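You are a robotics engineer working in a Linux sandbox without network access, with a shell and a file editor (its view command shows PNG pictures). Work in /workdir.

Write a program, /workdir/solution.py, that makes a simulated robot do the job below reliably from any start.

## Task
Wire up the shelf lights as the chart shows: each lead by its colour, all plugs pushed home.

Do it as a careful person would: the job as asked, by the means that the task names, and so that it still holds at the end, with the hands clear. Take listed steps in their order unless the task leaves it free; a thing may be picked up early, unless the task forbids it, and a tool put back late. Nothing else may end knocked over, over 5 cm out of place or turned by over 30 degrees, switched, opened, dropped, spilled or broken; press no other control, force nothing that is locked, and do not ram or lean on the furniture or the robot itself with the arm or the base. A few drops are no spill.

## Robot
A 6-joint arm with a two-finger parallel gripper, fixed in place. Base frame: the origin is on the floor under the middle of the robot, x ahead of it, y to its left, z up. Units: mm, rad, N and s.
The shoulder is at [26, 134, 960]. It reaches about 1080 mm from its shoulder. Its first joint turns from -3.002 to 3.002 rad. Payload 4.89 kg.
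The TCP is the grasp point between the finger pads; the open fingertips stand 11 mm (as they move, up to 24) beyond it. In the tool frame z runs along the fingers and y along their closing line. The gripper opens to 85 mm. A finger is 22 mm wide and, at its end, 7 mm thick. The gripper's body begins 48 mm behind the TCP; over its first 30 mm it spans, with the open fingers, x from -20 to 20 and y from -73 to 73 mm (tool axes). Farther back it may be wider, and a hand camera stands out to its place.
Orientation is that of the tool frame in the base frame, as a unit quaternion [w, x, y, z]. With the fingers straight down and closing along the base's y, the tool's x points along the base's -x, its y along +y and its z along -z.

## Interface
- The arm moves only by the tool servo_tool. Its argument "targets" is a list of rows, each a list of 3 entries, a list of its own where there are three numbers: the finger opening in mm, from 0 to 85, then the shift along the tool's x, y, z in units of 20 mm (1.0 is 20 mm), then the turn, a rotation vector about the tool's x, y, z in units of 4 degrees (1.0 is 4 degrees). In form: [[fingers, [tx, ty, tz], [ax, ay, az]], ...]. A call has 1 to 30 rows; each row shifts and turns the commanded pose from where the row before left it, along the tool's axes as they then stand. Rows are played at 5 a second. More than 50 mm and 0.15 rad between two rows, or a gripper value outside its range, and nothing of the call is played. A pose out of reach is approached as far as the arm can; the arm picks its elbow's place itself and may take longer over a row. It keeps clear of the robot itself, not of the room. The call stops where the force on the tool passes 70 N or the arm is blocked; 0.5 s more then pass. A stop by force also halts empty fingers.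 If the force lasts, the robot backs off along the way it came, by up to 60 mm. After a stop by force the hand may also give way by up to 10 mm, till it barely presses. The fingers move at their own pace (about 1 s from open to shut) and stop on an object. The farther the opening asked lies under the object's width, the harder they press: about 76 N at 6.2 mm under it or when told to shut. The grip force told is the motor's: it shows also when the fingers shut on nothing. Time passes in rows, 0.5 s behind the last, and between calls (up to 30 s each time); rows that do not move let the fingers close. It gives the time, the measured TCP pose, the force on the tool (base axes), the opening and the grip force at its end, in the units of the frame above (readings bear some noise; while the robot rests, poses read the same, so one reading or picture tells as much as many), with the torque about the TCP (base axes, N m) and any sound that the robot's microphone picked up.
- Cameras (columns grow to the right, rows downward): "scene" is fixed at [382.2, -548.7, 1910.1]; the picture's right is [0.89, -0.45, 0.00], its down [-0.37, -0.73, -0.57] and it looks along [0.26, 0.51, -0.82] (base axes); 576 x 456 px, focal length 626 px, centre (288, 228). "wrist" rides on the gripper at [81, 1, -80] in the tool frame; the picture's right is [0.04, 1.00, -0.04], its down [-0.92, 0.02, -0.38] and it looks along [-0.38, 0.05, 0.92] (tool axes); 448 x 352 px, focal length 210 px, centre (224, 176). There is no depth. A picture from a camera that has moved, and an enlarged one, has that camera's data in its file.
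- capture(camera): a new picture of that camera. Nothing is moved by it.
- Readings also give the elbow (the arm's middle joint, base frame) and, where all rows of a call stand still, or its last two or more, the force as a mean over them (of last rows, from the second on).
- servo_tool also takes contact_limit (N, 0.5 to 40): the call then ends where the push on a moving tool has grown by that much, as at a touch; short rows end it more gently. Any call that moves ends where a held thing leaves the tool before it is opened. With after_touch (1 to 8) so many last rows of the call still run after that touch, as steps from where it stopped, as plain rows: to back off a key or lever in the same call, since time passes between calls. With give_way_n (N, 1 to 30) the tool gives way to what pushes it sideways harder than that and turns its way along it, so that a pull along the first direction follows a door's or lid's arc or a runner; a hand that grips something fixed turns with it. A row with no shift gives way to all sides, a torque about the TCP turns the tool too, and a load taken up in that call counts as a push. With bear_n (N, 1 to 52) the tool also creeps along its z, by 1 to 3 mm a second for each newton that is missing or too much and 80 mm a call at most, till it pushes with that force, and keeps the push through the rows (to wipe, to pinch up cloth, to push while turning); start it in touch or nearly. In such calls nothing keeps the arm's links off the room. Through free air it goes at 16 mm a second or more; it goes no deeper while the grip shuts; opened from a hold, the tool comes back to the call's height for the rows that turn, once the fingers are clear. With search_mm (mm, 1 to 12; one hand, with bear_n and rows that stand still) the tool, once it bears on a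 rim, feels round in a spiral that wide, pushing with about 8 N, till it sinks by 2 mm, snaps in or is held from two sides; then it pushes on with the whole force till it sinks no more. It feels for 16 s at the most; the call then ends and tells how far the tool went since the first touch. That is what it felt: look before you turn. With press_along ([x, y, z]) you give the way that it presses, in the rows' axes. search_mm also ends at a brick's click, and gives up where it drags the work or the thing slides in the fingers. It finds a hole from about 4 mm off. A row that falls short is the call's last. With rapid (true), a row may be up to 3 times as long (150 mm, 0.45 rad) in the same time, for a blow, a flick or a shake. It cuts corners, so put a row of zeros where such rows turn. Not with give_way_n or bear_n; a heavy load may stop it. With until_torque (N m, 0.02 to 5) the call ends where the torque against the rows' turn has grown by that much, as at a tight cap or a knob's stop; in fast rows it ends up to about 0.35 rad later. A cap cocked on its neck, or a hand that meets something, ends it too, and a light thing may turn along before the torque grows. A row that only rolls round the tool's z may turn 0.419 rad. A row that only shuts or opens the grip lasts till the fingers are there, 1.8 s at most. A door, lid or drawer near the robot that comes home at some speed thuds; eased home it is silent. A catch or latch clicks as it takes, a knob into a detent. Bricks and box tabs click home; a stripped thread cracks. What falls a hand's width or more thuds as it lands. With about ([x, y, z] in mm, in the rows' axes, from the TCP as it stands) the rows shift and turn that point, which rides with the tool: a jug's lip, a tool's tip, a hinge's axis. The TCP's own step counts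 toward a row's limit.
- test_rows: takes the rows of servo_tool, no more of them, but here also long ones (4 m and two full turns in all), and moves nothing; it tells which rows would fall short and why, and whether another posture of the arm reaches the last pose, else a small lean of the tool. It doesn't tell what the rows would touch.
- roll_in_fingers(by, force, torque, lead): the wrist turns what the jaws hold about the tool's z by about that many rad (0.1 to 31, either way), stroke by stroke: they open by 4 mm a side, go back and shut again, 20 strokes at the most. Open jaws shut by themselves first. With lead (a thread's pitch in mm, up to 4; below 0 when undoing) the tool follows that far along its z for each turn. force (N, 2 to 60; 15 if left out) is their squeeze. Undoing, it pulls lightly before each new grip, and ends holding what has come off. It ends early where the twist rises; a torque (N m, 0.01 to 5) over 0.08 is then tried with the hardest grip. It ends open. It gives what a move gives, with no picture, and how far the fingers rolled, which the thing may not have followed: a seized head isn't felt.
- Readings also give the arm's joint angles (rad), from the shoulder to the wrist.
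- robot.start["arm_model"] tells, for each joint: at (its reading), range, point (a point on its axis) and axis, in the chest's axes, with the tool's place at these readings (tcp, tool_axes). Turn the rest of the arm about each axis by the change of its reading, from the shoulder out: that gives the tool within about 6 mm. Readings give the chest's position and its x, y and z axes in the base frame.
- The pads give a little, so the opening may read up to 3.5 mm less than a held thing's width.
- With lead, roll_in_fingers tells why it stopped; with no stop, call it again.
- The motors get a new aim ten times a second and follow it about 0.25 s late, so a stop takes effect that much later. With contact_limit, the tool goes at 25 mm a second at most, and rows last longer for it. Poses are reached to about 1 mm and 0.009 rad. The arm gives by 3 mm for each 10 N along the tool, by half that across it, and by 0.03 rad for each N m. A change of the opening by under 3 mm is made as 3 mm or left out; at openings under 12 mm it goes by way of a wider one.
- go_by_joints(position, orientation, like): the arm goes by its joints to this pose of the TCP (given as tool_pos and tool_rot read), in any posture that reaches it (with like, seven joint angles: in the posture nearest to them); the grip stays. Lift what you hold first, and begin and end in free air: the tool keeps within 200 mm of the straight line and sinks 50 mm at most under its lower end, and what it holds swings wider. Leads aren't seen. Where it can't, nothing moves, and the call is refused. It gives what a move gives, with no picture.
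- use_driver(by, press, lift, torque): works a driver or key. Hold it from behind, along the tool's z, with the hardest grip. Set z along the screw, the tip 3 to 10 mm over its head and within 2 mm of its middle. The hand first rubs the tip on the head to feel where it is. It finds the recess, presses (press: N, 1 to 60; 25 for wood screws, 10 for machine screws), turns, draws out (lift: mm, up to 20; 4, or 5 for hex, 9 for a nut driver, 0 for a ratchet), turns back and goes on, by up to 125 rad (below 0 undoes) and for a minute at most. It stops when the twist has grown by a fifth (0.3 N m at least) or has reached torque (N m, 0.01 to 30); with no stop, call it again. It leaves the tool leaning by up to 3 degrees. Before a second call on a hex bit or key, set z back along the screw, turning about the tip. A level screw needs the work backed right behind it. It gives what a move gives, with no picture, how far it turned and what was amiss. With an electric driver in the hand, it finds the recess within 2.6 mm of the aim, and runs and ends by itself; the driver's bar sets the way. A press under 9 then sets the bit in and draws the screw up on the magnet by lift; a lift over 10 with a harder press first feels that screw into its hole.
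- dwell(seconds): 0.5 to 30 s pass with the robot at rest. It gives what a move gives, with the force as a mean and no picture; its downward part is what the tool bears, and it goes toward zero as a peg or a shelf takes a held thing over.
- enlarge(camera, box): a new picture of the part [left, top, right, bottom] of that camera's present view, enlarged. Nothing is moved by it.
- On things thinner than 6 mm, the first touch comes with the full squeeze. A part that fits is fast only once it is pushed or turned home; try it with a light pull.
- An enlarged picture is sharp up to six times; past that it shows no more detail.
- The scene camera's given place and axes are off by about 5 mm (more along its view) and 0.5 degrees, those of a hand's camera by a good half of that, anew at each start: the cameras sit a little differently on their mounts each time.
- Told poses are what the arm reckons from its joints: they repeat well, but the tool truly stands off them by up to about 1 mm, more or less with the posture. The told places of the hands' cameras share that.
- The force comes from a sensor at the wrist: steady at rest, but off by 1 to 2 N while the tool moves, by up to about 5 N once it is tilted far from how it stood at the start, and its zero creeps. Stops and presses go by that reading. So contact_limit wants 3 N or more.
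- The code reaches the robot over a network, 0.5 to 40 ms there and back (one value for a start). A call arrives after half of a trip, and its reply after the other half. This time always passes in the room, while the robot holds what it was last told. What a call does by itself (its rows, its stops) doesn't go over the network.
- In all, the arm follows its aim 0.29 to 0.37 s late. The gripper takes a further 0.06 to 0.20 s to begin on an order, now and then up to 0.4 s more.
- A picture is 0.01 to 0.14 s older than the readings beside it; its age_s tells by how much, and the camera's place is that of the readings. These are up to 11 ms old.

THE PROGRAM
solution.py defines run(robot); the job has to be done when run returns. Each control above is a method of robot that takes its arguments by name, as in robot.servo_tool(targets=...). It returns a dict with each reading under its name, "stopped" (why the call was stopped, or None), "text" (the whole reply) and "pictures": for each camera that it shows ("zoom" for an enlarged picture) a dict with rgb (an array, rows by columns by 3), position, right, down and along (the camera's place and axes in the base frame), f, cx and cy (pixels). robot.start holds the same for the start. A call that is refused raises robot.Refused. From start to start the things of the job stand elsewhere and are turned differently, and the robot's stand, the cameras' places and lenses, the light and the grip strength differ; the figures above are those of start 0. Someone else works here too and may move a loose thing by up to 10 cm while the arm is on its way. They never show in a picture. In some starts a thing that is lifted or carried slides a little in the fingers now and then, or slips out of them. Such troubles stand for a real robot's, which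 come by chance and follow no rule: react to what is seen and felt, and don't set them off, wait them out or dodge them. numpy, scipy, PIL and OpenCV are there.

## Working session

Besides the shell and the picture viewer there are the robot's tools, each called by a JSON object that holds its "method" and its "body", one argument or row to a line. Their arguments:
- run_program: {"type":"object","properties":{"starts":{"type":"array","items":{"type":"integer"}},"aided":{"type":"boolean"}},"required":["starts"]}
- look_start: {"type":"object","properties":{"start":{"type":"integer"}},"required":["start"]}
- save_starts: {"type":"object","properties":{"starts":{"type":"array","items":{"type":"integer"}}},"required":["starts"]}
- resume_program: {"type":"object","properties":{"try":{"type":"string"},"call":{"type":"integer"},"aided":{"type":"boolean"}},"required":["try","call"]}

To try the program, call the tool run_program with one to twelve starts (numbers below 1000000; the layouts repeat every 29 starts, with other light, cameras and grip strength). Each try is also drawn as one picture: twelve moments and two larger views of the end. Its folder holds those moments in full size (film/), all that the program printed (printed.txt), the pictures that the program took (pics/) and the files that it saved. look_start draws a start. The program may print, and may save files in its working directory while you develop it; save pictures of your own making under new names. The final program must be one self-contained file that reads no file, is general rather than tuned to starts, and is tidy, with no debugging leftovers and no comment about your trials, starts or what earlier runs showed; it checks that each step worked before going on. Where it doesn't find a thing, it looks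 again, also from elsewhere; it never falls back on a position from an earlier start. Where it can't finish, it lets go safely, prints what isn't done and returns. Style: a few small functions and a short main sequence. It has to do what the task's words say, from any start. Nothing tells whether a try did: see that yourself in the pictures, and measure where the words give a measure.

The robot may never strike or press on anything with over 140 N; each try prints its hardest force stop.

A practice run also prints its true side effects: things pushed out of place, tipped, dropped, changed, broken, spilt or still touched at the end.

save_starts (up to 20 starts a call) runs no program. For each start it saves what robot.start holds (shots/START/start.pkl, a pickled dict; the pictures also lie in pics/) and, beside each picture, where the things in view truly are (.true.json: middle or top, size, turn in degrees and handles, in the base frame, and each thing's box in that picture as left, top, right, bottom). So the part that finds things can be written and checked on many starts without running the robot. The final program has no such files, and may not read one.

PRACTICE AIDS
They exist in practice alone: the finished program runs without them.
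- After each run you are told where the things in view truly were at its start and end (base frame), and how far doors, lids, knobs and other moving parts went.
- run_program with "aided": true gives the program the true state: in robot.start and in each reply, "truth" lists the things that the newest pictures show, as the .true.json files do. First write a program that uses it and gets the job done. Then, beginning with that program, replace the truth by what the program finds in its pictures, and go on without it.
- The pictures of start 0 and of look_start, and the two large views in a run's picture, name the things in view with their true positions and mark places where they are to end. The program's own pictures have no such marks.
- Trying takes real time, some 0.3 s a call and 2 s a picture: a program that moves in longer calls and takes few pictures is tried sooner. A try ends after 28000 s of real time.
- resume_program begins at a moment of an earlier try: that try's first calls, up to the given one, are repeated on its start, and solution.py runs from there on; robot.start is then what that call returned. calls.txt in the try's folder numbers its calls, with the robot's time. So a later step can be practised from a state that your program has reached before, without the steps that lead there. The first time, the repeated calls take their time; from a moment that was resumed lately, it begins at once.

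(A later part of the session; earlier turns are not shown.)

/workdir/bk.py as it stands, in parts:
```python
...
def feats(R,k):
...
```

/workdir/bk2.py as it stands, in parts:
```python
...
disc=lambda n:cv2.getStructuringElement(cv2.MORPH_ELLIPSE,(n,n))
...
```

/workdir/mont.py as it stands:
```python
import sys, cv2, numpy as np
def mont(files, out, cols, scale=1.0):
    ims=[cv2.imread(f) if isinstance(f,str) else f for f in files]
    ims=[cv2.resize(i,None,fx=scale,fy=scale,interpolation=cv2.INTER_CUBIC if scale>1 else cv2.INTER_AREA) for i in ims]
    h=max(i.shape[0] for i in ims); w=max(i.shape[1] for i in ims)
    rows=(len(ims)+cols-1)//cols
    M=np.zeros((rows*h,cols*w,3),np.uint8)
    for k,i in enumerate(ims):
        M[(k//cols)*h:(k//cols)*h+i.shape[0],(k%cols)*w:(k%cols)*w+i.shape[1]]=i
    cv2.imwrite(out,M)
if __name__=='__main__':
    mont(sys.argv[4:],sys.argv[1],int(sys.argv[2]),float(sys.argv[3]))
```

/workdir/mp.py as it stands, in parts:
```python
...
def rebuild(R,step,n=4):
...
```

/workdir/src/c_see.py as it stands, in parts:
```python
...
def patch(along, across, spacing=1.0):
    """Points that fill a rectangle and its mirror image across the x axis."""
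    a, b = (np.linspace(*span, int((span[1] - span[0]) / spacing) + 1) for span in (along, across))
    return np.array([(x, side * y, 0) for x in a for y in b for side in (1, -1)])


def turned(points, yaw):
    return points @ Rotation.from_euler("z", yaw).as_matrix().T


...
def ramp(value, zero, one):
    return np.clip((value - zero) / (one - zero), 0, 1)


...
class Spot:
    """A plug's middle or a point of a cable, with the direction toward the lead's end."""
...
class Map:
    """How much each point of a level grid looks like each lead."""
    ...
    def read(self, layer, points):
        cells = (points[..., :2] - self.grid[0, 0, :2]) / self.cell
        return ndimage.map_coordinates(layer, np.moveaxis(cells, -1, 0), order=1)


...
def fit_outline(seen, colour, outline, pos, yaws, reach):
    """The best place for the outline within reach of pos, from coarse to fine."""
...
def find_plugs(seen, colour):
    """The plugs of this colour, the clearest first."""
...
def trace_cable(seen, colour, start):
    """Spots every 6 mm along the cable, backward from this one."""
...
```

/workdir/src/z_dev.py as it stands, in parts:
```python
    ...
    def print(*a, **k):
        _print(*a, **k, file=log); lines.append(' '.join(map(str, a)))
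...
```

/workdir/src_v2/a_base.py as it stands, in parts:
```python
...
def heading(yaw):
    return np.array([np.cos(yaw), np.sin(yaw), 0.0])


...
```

```bash
cd /workdir && cat src/e_act.py src/z_dev.py; cat build.sh ed.py
```

```text
def tip_height(arm):
    return arm.pos[2] + (FINGERTIPS @ arm.axes[2]).min()


def rise(arm, height, **options):
    """Draw the hand up along its fingers' plane till the fingertips are at this height."""
    upward = np.cross(heading(arm.angles[0]), arm.axes[:, 1])
    return arm.move(arm.pos + upward * max(0, height - tip_height(arm)) / upward[2], step=12, rest=0, **options)


def let_go(arm):
    """Open and lift the hand clear. A loop that hangs on the fingers is slackened till it slides off."""
    if arm.opening != OPENING:
        arm.grip(OPENING)
    for limit in range(6, 22, 2):
        if rise(arm, 130, contact_limit=limit):
            break
        arm.move(arm.pos + [np.clip(-55 - arm.pos[0], 0, 20), 0, 0], step=5, contact_limit=6)


def feel_table(bench, seen):
    """Touch a bare place of the table and count heights from there."""
    arm = bench.arm
    room = np.minimum(free_room(bench, seen, None), 35) - 0.04 * np.abs(seen.y - 250)
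    place = seen.grid.reshape(-1, 3)[room.argmax()]
    arm.move(place + 45 * UP, (0, 0, 0))
    touched = not arm.move(place + 5 * UP, step=2.5, contact_limit=4)
    print('table', tip_height(arm).round(1), 'edge', bench.edge) #DEV
    if touched and abs(tip_height(arm)) < 3:
        bench.sockets -= tip_height(arm) * UP
        arm.origin += tip_height(arm) * UP
        arm.note(arm.reply)
    let_go(arm)


def recheck(bench, grip):
    """Plan the grip anew from close by; None if the lead is no longer there."""
    colour, yaw = grip.colour, grip.spot.yaw
    pos = np.array([*grip.spot.pos[:2], CABLE / 2 if grip.behind else PLUG_RADIUS])
    seen = bench.close_up(pos, (grip.angles[0], 0))
    if grip.behind:
        spot = fit_outline(seen, colour, CABLE_OUTLINE, pos, yaw + np.linspace(-0.3, 0.3, 5), 4)
        spots = [fit_outline(seen, colour, CABLE_OUTLINE, s.pos, [s.yaw], 1) for s in trace_cable(seen, colour, spot)[:6]]
    else:
        spots = [plug for plug in find_plugs(seen, colour) if np.linalg.norm(plug.pos - pos) < 25][:1]
    show('close', seen, spots) #DEV
    heights = obstacle_heights(bench, seen, colour)
    grips = (plan_grip(bench, seen, heights, colour, spot, grip.behind + 6 * i) for i, spot in enumerate(spots))
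    return next(filter(None, grips), None)


def holds(arm, grip):
    return 0.6 < arm.width < 8 if grip.behind else 10.5 < arm.width < 15


def take(arm, grip):
    """Feel down to the table and shut the fingers. Gives the gripped spot in the tool frame, or None."""
    upward = np.cross(heading(grip.angles[0]), tool_axes(grip.angles)[:, 1])
    arm.move(grip.pos + 70 * upward, grip.angles, rest=0)
    arm.move(grip.pos + 28 * upward, grip.angles, step=15)
    arm.move(grip.pos - 4 * upward, grip.angles, step=2.5, contact_limit=4)
    height = tip_height(arm)
    print('   touch', height.round(1), 'off', (arm.pos - grip.pos).round(1), end=' ') #DEV
    if height > (2.5 if grip.behind else 9):
        return None
    arm.grip(0)
    print('width', arm.width) #DEV
    if not holds(arm, grip):
        return None
    grip.firm &= height < 2.2
    return (np.array([*grip.spot.pos[:2], min(height, 1.5) + arm.width / 2]) - arm.pos) @ arm.axes * [1, 0, 1]


def carry(arm, held, place, angles):
    """Bring the held spot to the place; False if the lead caught on something or slipped out."""
    pos = place - tool_axes(angles) @ held
    return arm.move(pos, angles, step=10, rest=0, contact_limit=6) or \
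        (arm.width > 0.6 and not arm.reaches(pos, angles))


def put_down(arm):
    if arm.width > 0.6:
        arm.move(arm.pos - (tip_height(arm) - 2) * UP, step=5, contact_limit=4)
    let_go(arm)


def move_aside(bench, seen, grip, held):
    """Lay the lead where its plug can be taken firmly."""
    arm = bench.arm
    for place, yaw in clear_places(bench, seen, grip):
        angles = (grip.angles[0] + yaw - grip.spot.yaw, grip.angles[1], 0)
        place = np.array([*place[:2], 16 if grip.behind else 30])
        plug = Spot(np.array([*(place + grip.behind * heading(yaw))[:2], PLUG_RADIUS]), yaw)
        if arm.reaches(place - tool_axes(angles) @ held, angles):
            again = plan_grip(bench, seen, np.zeros(seen.x.shape), grip.colour, plug)
            if again and again.firm:
                print('   aside', place, np.round(yaw, 2)) #DEV
                if rise(arm, place[2] - 4, contact_limit=6):
                    carry(arm, held, place, angles)
                return


def force_step(arm, force):
    """A small shift toward pushing into the socket with this force, and not sideways."""
    return np.clip((arm.force + [force, 0, 0]) / [4, 8, 8], -4, 3)


def gap_to(bench, index, held):
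    return bench.sockets[index, 0] - BODY_HALF - (bench.arm.pos + bench.arm.axes @ held)[0]


def push_home(bench, index, held):
    """Push harder step by step till the plug snaps in, then ease off. One that jams is rocked about its pin."""
    arm, socket = bench.arm, bench.sockets[index]
    rocking = [] if index in bench.snapped else 4 * [0.05] + 6 * [-0.05] + 2 * [0.05]
    for tilt in 7 * [0] + rocking:
        if not arm.heard_snap:
            angles = arm.angles + [0, tilt, 0]
            shift = np.minimum(force_step(arm, HARDEST_PUSH), [gap_to(bench, index, held) + 2, 3, 3])
            arm.move(socket + tool_axes(angles) @ ((arm.pos - socket) @ arm.axes) + shift, angles, step=1.5)
            print('      press', arm.heard_snap, round(gap_to(bench, index, held), 1), arm.force.round(1), arm.width, round(arm.angles[1], 2)) #DEV
    if arm.heard_snap:
        bench.snapped.add(index)
    for _ in range(10):
        if arm.force[0] < -7:
            arm.move(arm.pos + force_step(arm, 0), step=1.5)


def insert(bench, index, held):
    """Put the held plug into the socket before it. False if its pin finds no way in."""
    arm = bench.arm
    arm.heard_snap = False

    def entered():
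        return arm.heard_snap or gap_to(bench, index, held) < PIN_LENGTH - 2 or "held from two sides" in arm.reply["text"]

    arm.move(arm.pos + [gap_to(bench, index, held) + 4, 0, 0], step=1.2, contact_limit=24)
    print('   push snap', arm.heard_snap, round(gap_to(bench, index, held), 1), arm.force.round(1), arm.width) #DEV
    if not entered():
        arm.move(arm.pos, bear_n=20, search_mm=5, press_along=list(arm.axes[0]))
        print('   search snap', arm.heard_snap, round(gap_to(bench, index, held), 1), arm.force.round(1), arm.width, arm.reply['stopped']) #DEV
    if not entered():
        return False
    push_home(bench, index, held)
    return True


def plug_in(bench, seen, grip, held):
    """Carry the firmly held plug to its socket and push it home."""
    arm, index = bench.arm, bench.open_sockets(grip.colour)[0]
    socket, pitch = bench.sockets[index], grip.angles[1]
    angles = socket_angles(bench, index, pitch)
    route = [(np.array([min(grip.spot.pos[0], -60), grip.spot.pos[1], CARRY_HEIGHT]), grip.angles)]
    if not bench.anchors(grip.colour):
        route += [(place, (yaw, pitch, 0)) for place, yaw in drag_route(bench, seen, grip)]
    route += [(np.array([-70, socket[1], CARRY_HEIGHT]), angles), (socket - [34, 0, 0], angles)]
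    if not (rise(arm, CARRY_HEIGHT - 10, contact_limit=6)
            and all(carry(arm, held, *pose) and holds(arm, grip) for pose in route)):
        print('   FAILED carry') #DEV
        return
    arm.move(socket - [32, 0, 0] - tool_axes(angles) @ held, angles, contact_limit=6)
    snap_hand(bench, held, 'before') #DEV
    if not (holds(arm, grip) and insert(bench, index, held)):
        snap_hand(bench, held, 'failed') #DEV
        arm.move(arm.pos - [40, 0, 0], step=3)
        outward = np.sign(socket[1] - bench.sockets[list(LEADS[grip.colour]), 1].mean())
        carry(arm, held, socket - [70, 0, 0], (outward * (-1.2 if bench.anchors(grip.colour) else 1.2), pitch, 0))
        print('   FAILED insert') #DEV
        return
    let_go(arm)
    bench.plugged.add(index)
    confirm(bench, index)


def stands_out(bench, index):
    """How far the plug in this socket is seen to stand out; None if none of its colour is seen."""
    colour = next(colour for colour in LEADS if index in LEADS[colour])
    middle = bench.sockets[index] - [BODY_HALF, 0, 0]
    seen = bench.close_up(middle, (np.pi / 2,), 0.15)
    plug = fit_outline(seen, colour, SEATED_OUTLINE, middle - [3, 0, 0], [0], 4)
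    show('seat', seen, [plug]) #DEV
    print('   seat', index, (plug.pos - middle).round(1), round(plug.yaw, 2), round(plug.score, 2)) #DEV
    return middle[0] - plug.pos[0] if plug.score > 0.55 and abs(plug.pos[1] - middle[1]) < 3 else None


def push_again(bench, index):
    """Take the cable right behind the plug and push on the plug's back; False if no lead is there."""
    arm = bench.arm
    angles = next(filter(None, (socket_angles(bench, index, pitch) for pitch in PITCHES)))
    axes = tool_axes(angles)
    held = 17 * UP + (11 / np.cos(angles[1]) + BODY_HALF) * axes[0]
    pos = bench.sockets[index] - [BODY_HALF + 8, 0, 0] - axes @ held
    arm.move(pos - 50 * axes[:, 2], angles)
    if arm.move(pos, angles, step=5, contact_limit=5):
        arm.grip(0)
    found, arm.heard_snap = arm.width > 0.6, False
    print('   again', index, arm.width) #DEV
    snap_hand(bench, held, 'again') #DEV
    if found and arm.opening == 0:
        push_home(bench, index, held)
    snap_hand(bench, held, 'again') #DEV
    let_go(arm)
    return found


def confirm(bench, index):
    """A plug that snapped in and is seen not to have moved since is home; any other is pushed again."""
    gap = stands_out(bench, index)
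    if index in bench.snapped and gap is not None and gap < bench.gaps.setdefault(index, gap) + 1.5:
        return
    bench.gaps.pop(index, None)
    if not push_again(bench, index):
        bench.plugged.discard(index)
        bench.snapped.discard(index)


def handle(bench, seen, planned):
    """Take a lead and either plug it in or lay it where that can be done."""
    arm = bench.arm
    bench.tried.append(planned)
    grip = recheck(bench, planned)
    print('   recheck', grip and (grip.spot.pos.round(1), np.round(grip.angles, 2), round(grip.spot.score, 2), grip.firm)) #DEV
    held = take(arm, grip) if grip else None
    if held is not None: snap_hand(bench, held, 'taken') #DEV
    if held is None: print('   FAILED take') #DEV
    if held is None:
        let_go(arm)
    elif grip.firm and planned.firm:
        plug_in(bench, seen, grip, held)
    else:
        move_aside(bench, seen, replace(grip, leading=planned.leading), held)
    if arm.opening < OPENING:
        put_down(arm)


def wire_up(bench):
    feel_table(bench, bench.overview())
    misses = 0
    for _ in range(60):
        keep(bench, _) #DEV
        seen = bench.overview(misses)
        grip = choose_grip(bench, seen)
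        show('over', seen, sum((find_plugs(seen, c) for c in LEADS), []), grip) #DEV
        print(_, 't', bench.arm.reply['time'], grip and (grip.colour, grip.spot.pos.round(), round(grip.spot.yaw, 2), grip.behind, grip.firm, round(grip.cost, 1))) #DEV
        misses = 0 if grip else misses + 1
        if grip:
            handle(bench, seen, grip)
        if len(bench.plugged) == len(bench.sockets) or misses == 2:
            for index in sorted(bench.plugged):
                confirm(bench, index)
        if len(bench.plugged) == len(bench.sockets) or misses > 4:
            break


def run(robot):
    arm = Arm(robot)
    camera = Camera(robot, arm)
    measured = (measure_sockets(camera, rough) for rough in find_sockets(robot, camera))
    sockets = next((found for found in measured if found is not None), None)
    if sockets is None:
        print("Not done: the sockets were not found, so no lead is plugged in.")
        return
    arm.grip(OPENING)
    bench = Bench(arm, camera, sockets)
    wire_up(bench)
    show('over', bench.overview(), []) #DEV
    arm.move(np.array([-160.0, 330, 250]), (0, 0, 0))
    missing = ", ".join(colour for colour in LEADS if not bench.snapped.issuperset(LEADS[colour]))
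    print(f"Not done: a plug has not snapped home on these leads: {missing}." if missing else "All ten plugs are home.")


np.set_printoptions(precision=1, suppress=True, linewidth=200, legacy='1.25')
_n = [0]
def keep(bench, step):
    import pickle
    a, c = bench.arm, bench.camera
    pickle.dump(dict(origin=a.origin, frame=a.frame, shoulder=a.shoulder, mount=vars(replace(c.mount, rgb=None)), error=c.error, call=_W[0].n,
                     bench={k: v for k, v in vars(bench).items() if k not in ('arm', 'camera', 'tried')}), open('s%02d.pkl' % step, 'wb'))
_W = [None]
def show(name, seen, spots, grip=None):
    _n[0] += 1
    cv2.imwrite('d%03d_%s.jpg' % (_n[0], name), draw_map(seen, spots, [grip.spot] if grip else []))
def snap_hand(bench, held, name):
    _n[0] += 1
    v = bench.camera.zoom(bench.camera.pixels(bench.arm.pos + bench.arm.axes @ held), 4)
    cv2.imwrite('d%03d_%s.png' % (_n[0], name), v.rgb[..., ::-1])
    import pickle
    pickle.dump(dict(view=vars(v), pos=bench.arm.pos, axes=bench.arm.axes, held=held, angles=bench.arm.angles, width=bench.arm.width), open('d%03d_%s.pkl' % (_n[0], name), 'wb'))
_run = run
_print = print
def run(robot):
    global print
    log = open('log.txt', 'w', buffering=1)
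    lines = []
    def print(*a, **k):
        _print(*a, **k, file=log); lines.append(' '.join(map(str, a)))
    class W:
        start = robot.start; Refused = robot.Refused; n = 0
        def __getattr__(s, name):
            def f(**k):
                r = getattr(robot, name)(**k); W.n += 1
                ex = [l for l in r['text'].split('\n') if l.startswith('heard') or 'short' in l]
                if name == 'servo_tool' and (r['stopped'] and (k.get('contact_limit') in (None, 5, 6) or 'as much as was asked' not in r['stopped']) or (ex and ex != ['heard: snap'])):
                    print('   [call %d t %.0f %s %s F %s w %s]' % (W.n, r['time'], (r['stopped'] or '')[:110], ex, r['wrist_force'], r['grip_width']))
                return r
            return f
    _W[0] = W
    _run(W())
    _print(lines[-1], 'failed steps', sum('FAILED' in l for l in lines), 'aside', sum('aside' in l for l in lines))
#!/bin/bash
cd /workdir
if [ "$1" = final ]; then cat src/[a-e]_*.py | grep -v '#DEV' > solution.py; else cat src/[a-e]_*.py dbg.py src/z_dev.py > solution.py; fi
python3 -c "import solution"
import re
def sub(f,a,b,n=1):
    s=open(f).read(); assert s.count(a)>=1,(f,a)
    if n==1: assert s.count(a)==1,(f,a)
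    open(f,'w').write(s.replace(a,b))
def func(f,name,new):
    s=open(f).read()
    i=s.index('\ndef %s('%name)+1
    m=re.search(r'\n\n\n',s[i:]); j=i+m.start()+1 if m else len(s)
    open(f,'w').write(s[:i]+new.lstrip('\n')+s[j:] if new else s[:i]+s[j+2:])
A,B,C,D,E=['src/'+n+'.py' for n in ('a_base','b_survey','c_see','d_plan','e_act')]
```

```bash
cd /workdir && cat mp.py hx.py ov.py sm.py dbg.py; ls runs | tail -30; cat bk2.py
```

```text
import cv2,numpy as np,glob,pickle,solution as S
def from_jpg(f):
    im=cv2.imread(f); im=im[:im.shape[0]//2][::-1,::-1,::-1].copy()
    m=S.Map((70-im.shape[0],-300),(70,-300+im.shape[1]),5,1.0); m.rgb=im.copy()
    ok=cv2.erode((cv2.morphologyEx(im.max(2),cv2.MORPH_CLOSE,np.ones((17,17)))>15).astype(np.uint8),np.ones((3,3)))>0
    im[~ok]=np.median(im[ok],axis=0); m.range[ok]=1
    for c,l in S.colour_layers(im,1.0).items():
        m.uppermost[c]=(l>0.5)&ok; m.layers[c]=cv2.morphologyEx(l,cv2.MORPH_CLOSE,S.disc(7))*ok
    m.layers['black'][S.by_rail(m.grid,12)]=0
    return m
def bench(R,step):
    d=pickle.load(open('%s/s%02d.pkl'%(R,step),'rb'))
    arm=S.Arm.__new__(S.Arm); arm.shoulder,arm.origin,arm.frame=d['shoulder'],d['origin'],d['frame']
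    b=S.Bench.__new__(S.Bench); b.tried=[]; b.__dict__.update(d['bench'],arm=arm); return b
def over(R,step):
    f=sorted(glob.glob(R+'/d*over.jpg'))[step]; m=from_jpg(f)
    for z in glob.glob(R+'/m'+f.split('/')[-1][1:4]+'.npz'):
        z=np.load(z); m.range=np.where(z['shown'],1,np.inf)
        for i,c in enumerate(S.LEADS): m.layers[c]=z['layers'][i].astype(np.float32)/100; m.uppermost[c]=z['upper'][i]
    return m
import json
def rebuild(R,step,n=4):
    d=pickle.load(open('%s/s%02d.pkl'%(R,step),'rb')); b=bench(R,step)
    cam=S.Camera.__new__(S.Camera); cam.arm,cam.error,cam.mount,cam.size=b.arm,d['error'],S.View(**d['mount']),np.array([448,352]); b.camera=cam
    ps=sorted(glob.glob(R+'/pics/*zoom.png'),key=lambda f:int(f.split('/')[-1].split('_')[0]))
    calls=[int(l.split()[0]) for l in open(R+'/calls.txt') if 'enlarge' in l]
    m=S.Map((b.edge,-300),(70,915),5,1.0)
    for p in [p for p,c in zip(ps,calls) if c>d['call']][:n]:
        j=json.load(open(p[:-3]+'json')); j['rgb']=cv2.imread(p)[...,::-1].copy()
        v=S.view_of(j); b.arm.axes=b.arm.frame.T@v.axes@cam.mount.axes.T
        b.paint(m,v.corrected(cam.error).in_frame(b.arm.origin,b.arm.frame))
    return b,m
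import pickle,glob
def harness(pk,index,body):
    d=pickle.load(open(pk,'rb'))
    s=open('hx.txt').read()%(d['pos'].tolist(),d['axes'].tolist(),d['held'].tolist(),index)+body
    open('solution.py','w').write(''.join(open(f).read() for f in sorted(glob.glob('src/[a-e]_*.py')))+"_n=[0]\nnp.set_printoptions(precision=1, suppress=True, linewidth=200, legacy='1.25')\n"+s)

def resume(R,step,body='    wire_up(bench)\n',steps=60):
    d=pickle.load(open('%s/s%02d.pkl'%(R,step),'rb')); print('call',d['call'])
    src=''.join(open(f).read() for f in sorted(glob.glob('src/[a-e]_*.py'))).replace('    feel_table(bench, bench.overview())\n','').replace('range(60)','range(%d)'%steps)
    open('solution.py','w').write(src+"""
def run(robot):
    import pickle
    d=pickle.loads(%r)
    arm=Arm.__new__(Arm); arm.robot,arm.opening,arm.reply,arm.heard_snap=robot,OPENING,robot.start,False
    arm.shoulder,arm.origin,arm.frame=d['shoulder'],d['origin'],d['frame']; arm.note(robot.start)
    camera=Camera.__new__(Camera); camera.robot,camera.arm,camera.error,camera.mount,camera.size=robot,arm,d['error'],View(**d['mount']),np.array([448,352])
    bench=Bench.__new__(Bench); bench.__dict__.update(d['bench'],arm=arm,camera=camera,tried=[])
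"""%pickle.dumps(d)+body+"    show('over', bench.overview(), []); print(bench.plugged,bench.snapped)\n"+open('dbg.py').read()+open('src/z_dev.py').read())
import sys,cv2,numpy as np
from ev import *
from mont import mont
R='runs/'+sys.argv[1]; a,b=map(int,sys.argv[2:4])
fs=sorted(glob.glob(R+'/d*over.jpg'))[a:b]
ims=[lab(f,'',True)[50:] for f in fs]
for i,im in enumerate(ims): cv2.putText(im,str(a+i),(90,16),0,0.6,(255,255,255),1)
mont(ims,'v/a.png',2 if len(ims)>3 else 1,float(sys.argv[4]) if len(sys.argv)>4 else 0.7)
import sys,re
from ev import *
def brief(h):
    L=h.split('\n'); s=re.sub(r'array|[\(\)\[\]\',]| t [\d.]+','',L[0]); s=re.sub(r'\s+',' ',s).replace('True','F').replace('False','-').replace('. 5.','').replace('. ',' ')
    for l in L[1:]:
        l=l.strip()
        if l.startswith('recheck'): s+=' | rc '+('None' if 'None' in l else l.split('), ')[-1][:-1].replace('True','F').replace('False','-'))
        elif l.startswith('touch'): s+=' t'+l.split()[1]+(' w'+l.split()[-1] if 'width' in l and 'FAILED' not in l else '')
        elif l.startswith('aside'): s+=' aside'+re.sub(r'\s+',' ',l[5:]).replace('30.]','').replace('16.]','').replace('[','')
        elif l.startswith('tail'): s+=' tail'+re.sub(r'\s+',' ',l[8:]).split('5.]')[0].replace('[','')
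        elif l.startswith(('seat','search','again','FAILED')): s+=' '+' '.join(l.split()[:2])
        elif l.startswith('[call'): s+=' !'+l.split()[1]
    return s
if __name__=='__main__':
  for a in sys.argv[1:]:
    r,i,j=a.split(':'); print('==',r)
    for h,g in steps('runs/'+r)[int(i):int(j)]: print(brief(h))
import cv2,numpy as np
COL={'black':(200,200,200),'red':(0,0,255),'yellow':(0,220,255),'green':(0,200,0),'blue':(255,100,0)}
def draw_map(m,spots=(),traces=()):
    a=m.rgb[...,::-1].copy();b=np.clip(sum(m.layers[c][...,None]*np.array(COL[c]) for c in COL),0,255).astype(np.uint8)
    a=a[::-1,::-1].copy();b=b[::-1,::-1].copy()
    px=lambda p:(int(round((m.y.max()-p[1])/m.cell)),int(round((m.x.max()-p[0])/m.cell)))
    for s in spots:
        d=np.array([np.cos(s.yaw),np.sin(s.yaw),0]);n=np.array([-d[1],d[0],0])
        cv2.polylines(a,[np.array([px(s.pos+d*u+n*v) for u,v in((13,6.25),(23,0),(13,-6.25),(-13,-6.25),(-13,6.25))])],True,(255,255,255))
        cv2.putText(b,'%.2f'%s.score,px(s.pos+[-20,10,0]),0,0.45,(255,255,255))
    for s in traces: cv2.circle(a,px(s.pos),1,(255,255,255),-1)
    return np.vstack([a,b])
018_start90
019_start30
019_start61
019_start88
020_start61
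021_start61
022_start61
023_start61
024_start1
025_start1
026_start1
027_start1
027_start10
027_start3
027_start6
027_start8
027_start9
028_start9
029_start11
029_start12
029_start13
029_start14
029_start15
029_start16
029_start17
029_start18
029_start19
029_start20
029_start6
029_start9
from bk import *
from ev import steps
import os
disc=lambda n:cv2.getStructuringElement(cv2.MORPH_ELLIPSE,(n,n))
if not os.path.exists('v/feats.pkl'):
    D=[]
    for R in sorted(glob.glob('runs/027*')+glob.glob('runs/029*')):
        for k in range(4):
            b=bench(R,k); n=len(b.open_sockets('black'))
            if n:
                f=feats(R,k); D.append((R[5:],k,n,f.layers['red'],f.layers['green'],f.layers['blue'],np.isfinite(f.range)&~S.by_rail(f.grid,12)&(f.y>-250),b.edge))
    pickle.dump(D,open('v/feats.pkl','wb'))
D=pickle.load(open('v/feats.pkl','rb'))
def ev(par):
    cap,w,lo,hi,cl=par; true,false=[],[]
    for R,k,n,d,g,c,ok,e in D:
        m=S.Map((e,-300),(70,915),5,1.0)
        l=S.ramp(np.minimum(d,cap)+w*np.clip(g,-0.4,0.4),lo,hi)*(1-cv2.dilate(c,disc(5)))
        m.layers['black']=cv2.morphologyEx(l.astype(np.float32),cv2.MORPH_CLOSE,disc(cl))*ok
        P=[p for p in S.find_plugs(m,'black') if n==2 or np.hypot(p.pos[0],p.pos[1]-671)>45]
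        s=[p.score for p in P]+[0,0]; true+=s[:n]; false+=[(round(float(p.score),2),int(p.pos[0])) for p in P[n:]]
    return '%s true %s med %.2f false %s'%(par,np.sort(true)[:7].round(2).tolist(),np.median(true),sorted(false)[::-1][:5])
from multiprocessing import Pool
if __name__=='__main__':
    for r in Pool(2).map(ev,[(0.7,1.5,0.6,0.9,7),(0.7,1.5,0.5,0.8,7),(0.7,1.5,0.5,0.8,9),(0.7,2.5,0.6,0.9,7),(0.6,2.5,0.65,0.95,9),(0.6,2,0.55,0.85,7),(0.6,2,0.55,0.85,9),(0.5,2,0.55,0.8,9),(0.5,2,0.55,0.8,7),(0.5,1.5,0.45,0.75,9)]): print(r)
```

View /workdir/start0/pics/000_scene.png

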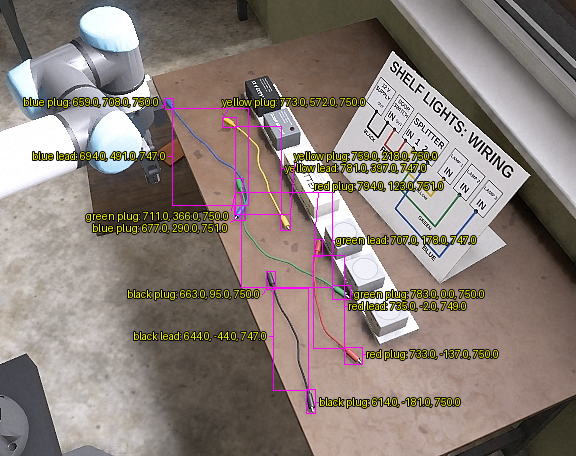

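```bash
cd /workdir && cat bk.py ev.py; python3 sm.py 029_start18:0:30 029_start15:0:30 029_start14:0:30; python3 ov.py 029_start18 0 4 0.7; nproc
```

```text
from mp import *
from mont import mont
def feats(R,k):
    old=S.colour_layers
    def cl(rgb,cell):
        def tones(image):
            log = np.log(cv2.GaussianBlur(image.astype(np.float32), (0, 0), 0.7) + 8)
            return np.array([log[..., 0] - log[..., 1], log[..., 1] - log[..., 2], log.max(axis=2)])
        r,y,l=tones(rgb)-tones(cv2.medianBlur(rgb,61)); L=old(rgb,cell)
        return dict(red=-l,green=-r-y,blue=np.maximum.reduce([L[c] for c in ('red','green','blue','yellow')]))
    S.colour_layers=cl; me=cv2.morphologyEx; cv2.morphologyEx=lambda a,*b:a
    try: b,m=rebuild(R,k)
    finally: S.colour_layers=old; cv2.morphologyEx=me
    return m
if __name__=='__main__':
  for R in sorted(glob.glob('runs/027*')+glob.glob('runs/029_start[12]?')):
    b,m=rebuild(R,0); f=feats(R,0); P=S.find_plugs(m,'black')
    p=P[0]; T=np.array([s.pos for s in S.trace_cable(m,'black',S.Spot(p.pos-24*S.heading(p.yaw),p.yaw))]); body=p.pos+S.turned(S.patch((-11,11),(0.5,4.5)),p.yaw)
    d,g=f.layers['red'],f.layers['green']
    dm=cv2.dilate(d,np.ones((3,3)))
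    print(R[9:],np.median(m.rgb[np.isfinite(m.range)],axis=0),'plugs',[round(float(q.score),2) for q in P],'n',len(T),'cable %.2f %.2f'%(np.median(m.read(dm,T)),np.median(m.read(g,T))),'body',np.percentile(m.read(d,body),[20,50]).round(2),'%.2f'%np.median(m.read(g,body)))
  ims=[]
  for R,k in (('029_start18',8),('029_start14',9),('027_start9',6),('029_start15',3)):
    f=feats('runs/'+R,k); sl=np.s_[60:,130:730]
    ims+=[f.rgb[::-1,::-1,::-1][sl].copy()]+[cv2.applyColorMap(np.clip(v[::-1,::-1][sl]*255,0,255).astype(np.uint8),cv2.COLORMAP_TURBO) for v in (f.layers['red'],f.layers['green']*2+0.2)]
  mont(ims,'v/a.png',3)
import glob,re,os,cv2
def steps(R):
    """list of (header+lines, files) per step"""
    txt=open(R+'/log.txt').read()
    parts=re.split(r'\n(?=\d+ t )',txt)[1:]
    fs=sorted(f for f in glob.glob(R+'/d[0-9][0-9][0-9]_*') if not f.endswith('pkl'))
    groups=[]
    for f in fs:
        if 'over' in f: groups.append([])
        if groups: groups[-1].append(f)
    return list(zip(parts,groups))
def lab(f,t,half=False):
    im=cv2.imread(f)
    if half: im=im[:im.shape[0]//2].copy()
    cv2.putText(im,t,(3,14),0,0.45,(255,255,255),1); return im
def callof(R,f):
    import numpy as np
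    im=cv2.imread(glob.glob(R+'/'+f+'*.png')[0])
    for p in glob.glob(R+'/pics/*zoom.png'):
        q=cv2.imread(p)
        if q.shape==im.shape and np.abs(q.astype(int)-im).mean()<0.5: return p
def inhand(f,t=''):
    import pickle,numpy as np,solution as S
    d=pickle.load(open(f[:-3]+'pkl','rb')); v=S.View(**d['view']); im=v.rgb[...,::-1].copy()
    c=d['pos']+d['axes']@d['held']; a=S.heading(d['angles'][0]); l=d['axes'][:,1]; u=np.cross(a,l)
    for x,r in ((13,6.25),(-13,6.25),(22.5,2.5),(-23,3)):
        P=v.project(np.array([c+a*x+r*(l*np.cos(k)+u*np.sin(k)) for k in np.linspace(0,6.28,24)]))
        cv2.polylines(im,[P.round().astype(int)],True,(255,255,255))
    P=v.project(np.array([d['pos']+d['axes']@[x,y,24] for x,y in ((11,13),(11,-13),(-11,-13),(-11,13))]))
    cv2.polylines(im,[P.round().astype(int)],True,(0,255,255))
    cv2.putText(im,f[5:-4]+t,(3,18),0,0.6,(255,255,255),1)
    return im
def callno(R,f):
    p=callof(R,f); ps=sorted(glob.glob(R+'/pics/*zoom.png'),key=lambda f:int(f.split('/')[-1].split('_')[0]))
    return [l for l in open(R+'/calls.txt') if 'enlarge' in l][ps.index(p)].strip()
== 029_start18
0 black -185 171 2.3 0.0 F 0.1 | rc 0.93, F t-0.0 w12.4 tail -56. 408.  !89 seat 0
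1 red -82 180 2.16 42.0 - 4.0 | rc 0.98, - t-0.1 w2.8 aside -65. 140.  1.95
2 black 38 -290 9.27 126 - 1.0 | rc None FAILED take
3 red -82 181 2.06 0.0 F 3.0 | rc 0.98, F t-0.3 w12.4 tail -72. 297.  seat 2
4 black 47 -289 9.17 126 - 2.4 | rc None FAILED take
5 red -91 326 5.04 0.0 F 3.0 | rc 0.97, F t-0.1 w12.8 seat 3
6 blue -126 339 4.35 0.0 F 3.3 | rc 0.98, F t-0.3 w14.0 tail -153. 365.  seat 9
7 black -124 573 4.75 154 - 1.0 | rc 0.95, - t-0.3 w3.2
8 black -123 597 4.54 178 - 1.0 | rc 0.92, - t-0.4 w2.8
9 black -106 631 3.97 216 - 1.2 | rc 0.71, - t-0.4 w2.8
10 black -101 636 7.04 96 - 2.2 | rc 0.73, - t-0.3 w2.8 aside -105. 560.  1.56 !304
11 black -135 452 4.24 46 - 1.2 | rc None FAILED take
12 blue -175 338 1.72 0.0 F 3.0 | rc 0.99, F t-0.1 w12.4 seat 6
13 black -134 452 4.21 46 - 2.4 | rc None FAILED take
14 black -134 453 4.24 46 - 3.6 | rc None FAILED take
15 green -45 -22 5.24 48.0 - 4.0 | rc None FAILED take
16 black -114 595 4.49 196 - 2.2 | rc 0.87, - t-0.4 w2.8
17 black -115 595 4.51 196 - 3.4 | rc 0.87, - t-0.3 w2.8
18 green -71 45 4.94 120.0 - 4.0 | rc None FAILED take
19 black 39 -291 9.27 126 - 3.4 | rc None FAILED take
20 green -112 138 5.09 222.0 - 4.2 | rc None FAILED take
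21 green -20 -61 5.28 0.0 - 4.4 | rc 1.0, - t0.2 w12.4 aside -65. -90.  5.31
22 green -62 -95 4.95 0.0 F 3.0 | rc 1.0, F t-0.1 w12.4 tail -153. 411.  seat 8
23 green -173 376 2.13 0.0 F 3.0 | rc 0.96, F t-0.3 w13.6 seat 5
24 yellow -83 384 4.72 0.0 F 3.0 | rc 0.96, F t-0.2 w12.4 tail -153. 411.  seat 7
25 black -121 547 4.71 142 - 1.0 | rc 0.88, - t-0.3 w3.6
26 black -123 545 4.76 142 - 2.2 | rc 0.85, - t-0.4 w3.6
27 black -122 570 4.61 172 - 2.2 | rc 0.94, - t-0.1 w3.2
28 yellow -114 414 0.81 0.0 F 3.0 | rc 0.94, F t-0.2 w12.8 seat 4
29 black -93 635 7.1 82 - 3.4 | rc 0.79, - t-0.2 w2.8 aside -135. 580.  1.02 !660
== 029_start15
0 black -179 191 1.37 0.0 F 0.1 | rc 0.86, F t-0.0 w12.2 tail -61. 410.  seat 0 again 0
1 black -166 481 4.6 0.0 F 0.7 | rc 0.87, F t3.5 w12.2 aside -124. 560.  4.6
2 black 43 -285 -0.21 0.0 F 0.0 | rc None FAILED take
3 black -155 557 5.02 42.0 - 1.0 | rc 0.97, - t-0.2 w2.1 aside -164. 610.  -1.41
4 black 4 -279 6.25 42.0 - 1.0 | rc None FAILED take
5 black 43 -283 -0.01 0.0 F 1.2 | rc None FAILED take
6 black 4 -279 6.19 42.0 - 2.2 | rc None FAILED take
7 black 45 -283 -0.14 0.0 F 2.4 | rc None FAILED take
8 red -50 231 1.96 0.0 F 3.0 | rc 0.98, F t0.1 w12.2 tail -151. 314.  seat 2
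9 red -159 340 4.41 0.0 F 3.1 | rc 0.98, F t-0.0 w12.2 seat 3
10 black 1 -279 6.2 42.0 - 3.4 | rc None FAILED take
11 black 44 -284 6.11 0.0 F 3.6 | rc None FAILED take
12 blue -88 302 4.68 0.0 F 3.3 | rc 0.99, F t3.2 w12.2 aside -74. 330.  4.67
13 blue -72 331 4.69 0.0 F 3.0 | rc 0.99, F t-0.1 w12.2 tail -84. 398.  seat 9
14 blue -69 369 1.34 0.0 F 3.1 | rc 1.0, F t0.1 w12.9 seat 6
15 green -73 116 4.94 0.0 F 3.0 | rc 0.99, F t-0.0 w12.2 tail -152. 412.  seat 8
16 green -126 436 1.57 0.0 F 3.3 | rc 0.99, F t0.2 w12.2 seat 5
17 yellow -54 572 4.95 174.0 - 4.0 | rc 1.0, - t-0.0 w2.8 aside -184. 690.  -0.75
18 yellow -98 548 5.09 0.0 F 3.0 | rc 0.97, F t-0.0 w12.2 tail -152. 412.  seat 7
19 yellow -130 422 1.07 0.0 F 3.0 | rc 0.92, F t-0.1 w13.6 seat 4
20 black 4 -279 6.21 42.0 - 4.6 | rc None FAILED take
21 black 44 -285 6.05 0.0 F 4.8 | rc None FAILED take
22 black 43 -284 6.12 0.0 F 6.0 | rc None FAILED take
23 black 44 -286 6.03 0.0 F 7.2 | rc None FAILED take
24 black 2 -279 6.17 42.0 - 5.8 | rc None FAILED take
25 black 3 -279 6.22 42.0 - 7.0 | rc None FAILED take
26 black 4 -279 6.2 42.0 - 8.2 | rc None FAILED take
27 black 44 -285 6.09 0.0 F 8.4 | rc None FAILED take
28 black 44 -285 -0.21 0.0 F 9.6 | rc None FAILED take
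29 black 44 -284 6.11 0.0 F 10.8 | rc None FAILED take
== 029_start14
0 black -178 156 2.15 0.0 F 0.0 | rc 0.92, F t0.1 w12.9 tail -134. 410.  seat 0
1 black -135 454 4.71 0.0 F 0.0 | rc 0.9, F t-0.2 w13.2 seat 1
2 red -32 208 0.8 0.0 F 0.2 | rc 0.96, F t0.0 w12.9 tail -151. 319.  seat 2
3 red -139 323 4.37 0.0 F 0.2 | rc 0.98, F t-0.1 w12.9 seat 3
4 blue -77 267 4.84 0.0 F 0.2 | rc 0.98, F t-0.1 w12.9 tail -150. 403.  seat 9
5 blue -127 374 1.46 0.0 F 0.0 | rc 0.98, F t-0.3 w12.9 seat 6
6 green -101 207 4.96 0.0 F 0.7 | rc 0.96, F t3.7 w13.2 aside -83. 200.  4.96
7 green -77 328 4.68 144.0 - 1.0 | rc 1.0, - t-0.1 w2.4 aside -133. 480.  -1.21
8 green -111 345 5.18 0.0 F 0.0 | rc 0.97, F t0.1 w12.9 tail -151. 413.  seat 8
9 green -139 414 1.91 0.0 F 0.0 | rc 0.96, F t-0.0 w12.9 seat 5
10 None
11 yellow -43 659 1.8 0.0 - 4.4 | rc None FAILED take
12 None
13 yellow -43 659 1.79 0.0 - 6.8 | rc None FAILED take
14 yellow -44 477 4.71 180.0 - 1.0 | rc 0.99, - t8.8
15 None
16 yellow -42 661 1.75 0.0 - 7.5 | rc None FAILED take
17 None
18 yellow -43 658 1.8 0.0 - 8.0 | rc None FAILED take
19 None
20 yellow -43 660 1.8 0.0 - 9.2 | rc None FAILED take
21 None
22 yellow -42 662 1.79 0.0 - 11.6 | rc None FAILED take
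23 None
24 yellow -43 659 1.8 0.0 - 11.6 | rc None FAILED take
25 None
26 yellow -43 659 1.8 0.0 - 12.8 | rc None FAILED take
27 None
28 yellow -42 662 1.79 0.0 - 15.2 | rc None FAILED take
29 None
2
```

View /workdir/v/a.png

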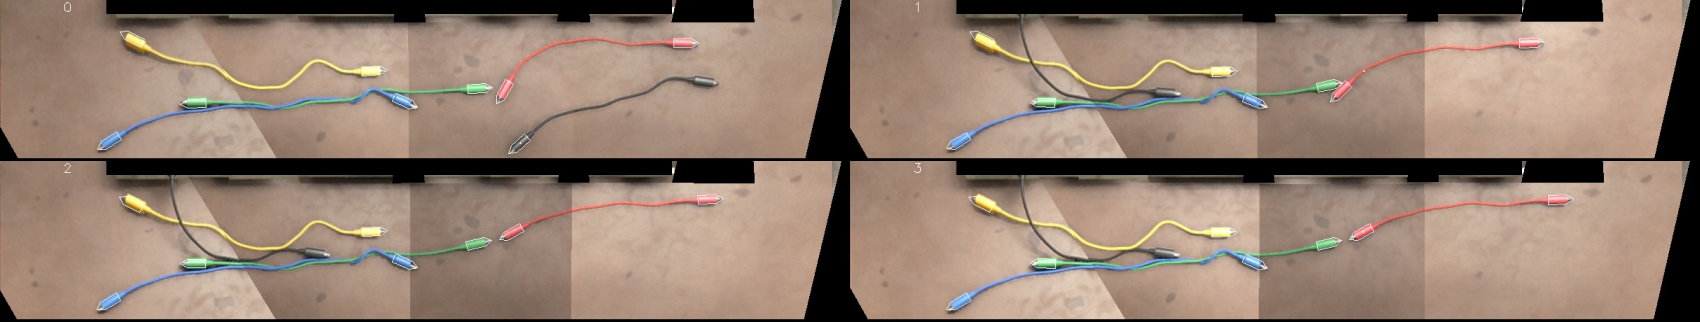

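```bash
cd /workdir && cat > t7.py <<'E'
from bk import *
ims=[]
for R,k in (('029_start18',1),('029_start18',3)):
    f=feats('runs/'+R,k); b,m=rebuild('runs/'+R,k); sl=np.s_[140:250,370:560]
    ims+=[f.rgb[::-1,::-1,::-1][sl].copy()]+[cv2.applyColorMap(np.clip(v[::-1,::-1][sl]*255,0,255).astype(np.uint8),cv2.COLORMAP_TURBO) for v in (f.layers['red'],f.layers['green']*2+0.2,m.layers['black'])]
    print([ (p.pos,p.score) for p in S.find_plugs(m,'black')])
    print(S.fit_outline(m,'black',S.PLUG_OUTLINE,np.array([-115.,455,5]),np.arange(24)*np.pi/12,10))
ims=[cv2.resize(i,None,fx=2.4,fy=2.4,interpolation=cv2.INTER_NEAREST) for i in ims]
mont(ims,'v/a.png',4)
E
python3 t7.py
```

```text
[]
Spot(pos=array([-113.8,  466.2,    5. ]), yaw=4.63558959258554, score=0.36099347428408113)
[]
Spot(pos=array([-112.5,  470.3,    5. ]), yaw=4.58058959258554, score=0.41046693245689153)
```

View /workdir/v/a.png

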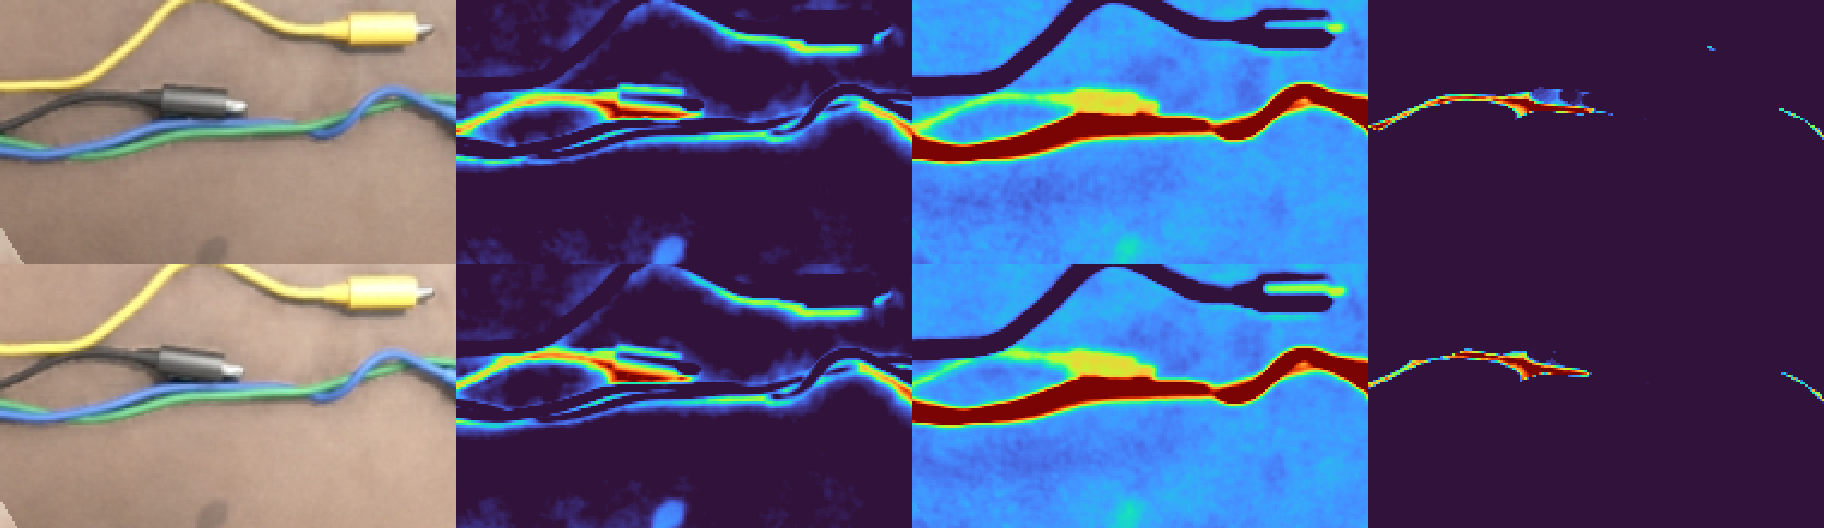

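```bash
cd /workdir && cat > bk3.py <<'E'
from bk2 import *
def layer(par,d,g,c,ok):
    cap,w,lo,hi,g0,g1,rad,l0=par
    free=(1-cv2.dilate(c,disc(5)))
    l=(S.ramp(np.minimum(d,cap)+w*np.clip(g,-0.4,0.4),lo,hi)*free).astype(np.float32)*ok
    if rad: l=np.maximum(l,S.ramp(g,g0,g1)*cv2.dilate(l,disc(rad))*free*S.ramp(d,l0-0.1,l0))
    return cv2.morphologyEx(l.astype(np.float32),cv2.MORPH_CLOSE,disc(7))*ok
def ev(par):
    true,false=[],[];flip=0
    for R,k,n,d,g,c,ok,e in D:
        m=S.Map((e,-300),(70,915),5,1.0)
        m.layers['black']=layer(par,d,g,c,ok)
        P=[p for p in S.find_plugs(m,'black') if n==2 or np.hypot(p.pos[0],p.pos[1]-671)>45]
        s=[p.score for p in P]+[0,0]; true+=[(round(float(x),2),R[9:]+':%d'%k) for x in s[:n]]; false+=[(round(float(p.score),2),int(p.pos[0])) for p in P[n:]]
        flip+=sum(len(S.trace_cable(m,'black',S.Spot(p.pos-24*S.heading(p.yaw),p.yaw)))<4 for p in P[:n])
    return '%s true %s med %.2f flip %d false %s'%(par,sorted(true)[:6],np.median([t[0] for t in true]),flip,sorted(false)[::-1][:5])
if __name__=='__main__':
    for R,k,n,d,g,c,ok,e in D:
        if k==0:
            m=S.Map((e,-300),(70,915),5,1.0); m.layers['black']=layer((0.5,2,0.55,0.8,0,0,0,0),d,g,c,ok)
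            p=S.find_plugs(m,'black')[0]; body=p.pos+S.turned(S.patch((-11,11),(0.5,4.5)),p.yaw)
            print(R,np.percentile(m.read(g,body),[10,50]).round(2),np.percentile(m.read(d,body),[2,10,50]).round(2),np.percentile(g[ok&(cv2.dilate(np.maximum(c,m.layers['black']),disc(21))<0.2)],[99,99.9]).round(2))
    for r in Pool(2).map(ev,[(0.5,2,0.55,0.8,0,0,0,0),(0.5,2,0.55,0.8,0.08,0.16,15,-0.1),(0.5,2,0.55,0.8,0.1,0.18,15,0),(0.5,2,0.55,0.8,0.12,0.2,17,-0.1),(0.7,1.5,0.6,0.9,0.1,0.18,17,-0.1),(0.5,2,0.55,0.8,0.1,0.18,15,0.1)]): print(r)
E
python3 bk3.py
```

```text
027_start1 [0.2 0.3] [-0.1 -0.1  0.4] [0.1 0.1]
027_start10 [0.3 0.3] [0.1 0.2 0.6] [0.1 0.1]
027_start3 [0.2 0.3] [-0.   0.1  0.5] [0.1 0.1]
027_start6 [0.2 0.3] [0.2 0.3 0.6] [0.1 0.1]
027_start8 [0.3 0.4] [-0.2 -0.1  0.3] [0.1 0.1]
027_start9 [0.2 0.3] [0.2 0.2 0.5] [0.1 0.1]
029_start11 [0.3 0.3] [-0.   0.1  0.5] [0.1 0.1]
029_start12 [0.3 0.4] [0.  0.1 0.5] [0.1 0.1]
029_start13 [0.3 0.4] [-0.1 -0.   0.4] [0.1 0.1]
029_start14 [0.3 0.3] [-0.   0.1  0.5] [0.1 0.1]
029_start15 [0.2 0.3] [0.  0.1 0.4] [0.1 0.1]
029_start16 [0.1 0.2] [0.3 0.4 0.8] [0.1 0.1]
029_start17 [0.2 0.3] [0.2 0.2 0.6] [0.1 0.1]
029_start18 [0.2 0.2] [-0.1  0.   0.3] [0.1 0.1]
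029_start19 [0.3 0.4] [0.2 0.3 0.7] [0.1 0.2]
029_start20 [0.3 0.5] [0.2 0.2 0.6] [0.1 0.2]
029_start6 [0.2 0.3] [0.2 0.3 0.6] [0.1 0.1]
029_start9 [0.2 0.3] [0.2 0.2 0.5] [0.1 0.1]
(0.5, 2, 0.55, 0.8, 0, 0, 0, 0) true [(0.0, '18:1'), (0.0, '18:2'), (0.0, '18:3'), (0.66, '9:2'), (0.67, '9:1'), (0.68, '9:0')] med 0.85 flip 1 false [(0.64, -34), (0.63, -34)]
(0.5, 2, 0.55, 0.8, 0.08, 0.16, 15, -0.1) true [(0.68, '18:1'), (0.69, '16:0'), (0.7, '16:0'), (0.7, '9:3'), (0.71, '6:1'), (0.71, '9:0')] med 0.80 flip 3 false [(0.77, -17), (0.76, -17), (0.76, -17), (0.73, -123), (0.72, -17)]
(0.5, 2, 0.55, 0.8, 0.1, 0.18, 15, 0) true [(0.68, '18:1'), (0.69, '9:0'), (0.69, '9:0'), (0.69, '9:1'), (0.69, '9:2'), (0.7, '16:0')] med 0.82 flip 2 false [(0.71, -17), (0.7, -16), (0.7, -19), (0.69, -16), (0.68, -16)]
(0.5, 2, 0.55, 0.8, 0.12, 0.2, 17, -0.1) true [(0.0, '18:3'), (0.66, '18:1'), (0.68, '9:0'), (0.68, '9:1'), (0.68, '9:2'), (0.69, '9:0')] med 0.83 flip 4 false [(0.66, -29), (0.65, -29), (0.65, -29), (0.65, -30), (0.64, -29)]
(0.7, 1.5, 0.6, 0.9, 0.1, 0.18, 17, -0.1) true [(0.62, '18:3'), (0.66, '18:1'), (0.67, '9:1'), (0.68, '9:0'), (0.68, '9:0'), (0.68, '9:2')] med 0.84 flip 4 false [(0.7, -17), (0.69, -16), (0.69, -19), (0.68, -16), (0.68, -21)]
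(0.5, 2, 0.55, 0.8, 0.1, 0.18, 15, 0.1) true [(0.68, '18:1'), (0.69, '16:0'), (0.69, '9:0'), (0.69, '9:1'), (0.69, '9:2'), (0.7, '16:0')] med 0.83 flip 0 false [(0.71, -17), (0.69, -16), (0.67, -17), (0.66, -16), (0.66, -16)]
```

```bash
cd /workdir && cat > t7.py <<'E'
from bk3 import *
par=(0.5,2,0.55,0.8,0.1,0.18,15,0.1)
ims=[]
for R,k,n,d,g,c,ok,e in D:
    m=S.Map((e,-300),(70,915),5,1.0); m.layers['black']=layer(par,d,g,c,ok)
    P=[p for p in S.find_plugs(m,'black') if n==2 or np.hypot(p.pos[0],p.pos[1]-671)>45]
    for j,p in enumerate(P):
        if p.score<0.72 and k<2:
            rgb=rebuild('runs/'+R,k)[1].rgb
            i0,j0=int(p.pos[0]-e),int(p.pos[1]+300)
            cut=lambda a:cv2.resize(cv2.getRectSubPix(a,(90,60),(j0,i0))[::-1,::-1],None,fx=1.7,fy=1.7)
            row=[cut(rgb[...,::-1].copy())]+[cut(cv2.applyColorMap(np.clip(v*255,0,255).astype(np.uint8),cv2.COLORMAP_TURBO)) for v in (d,g*2+0.2,m.layers['black'])]
            cv2.putText(row[0],'%s:%d %.2f'%(R[9:],k,p.score),(2,14),0,0.5,(255,255,255)); ims+=row
mont(ims,'v/a.png',8)
E
python3 t7.py
```

```text
(no output)
```

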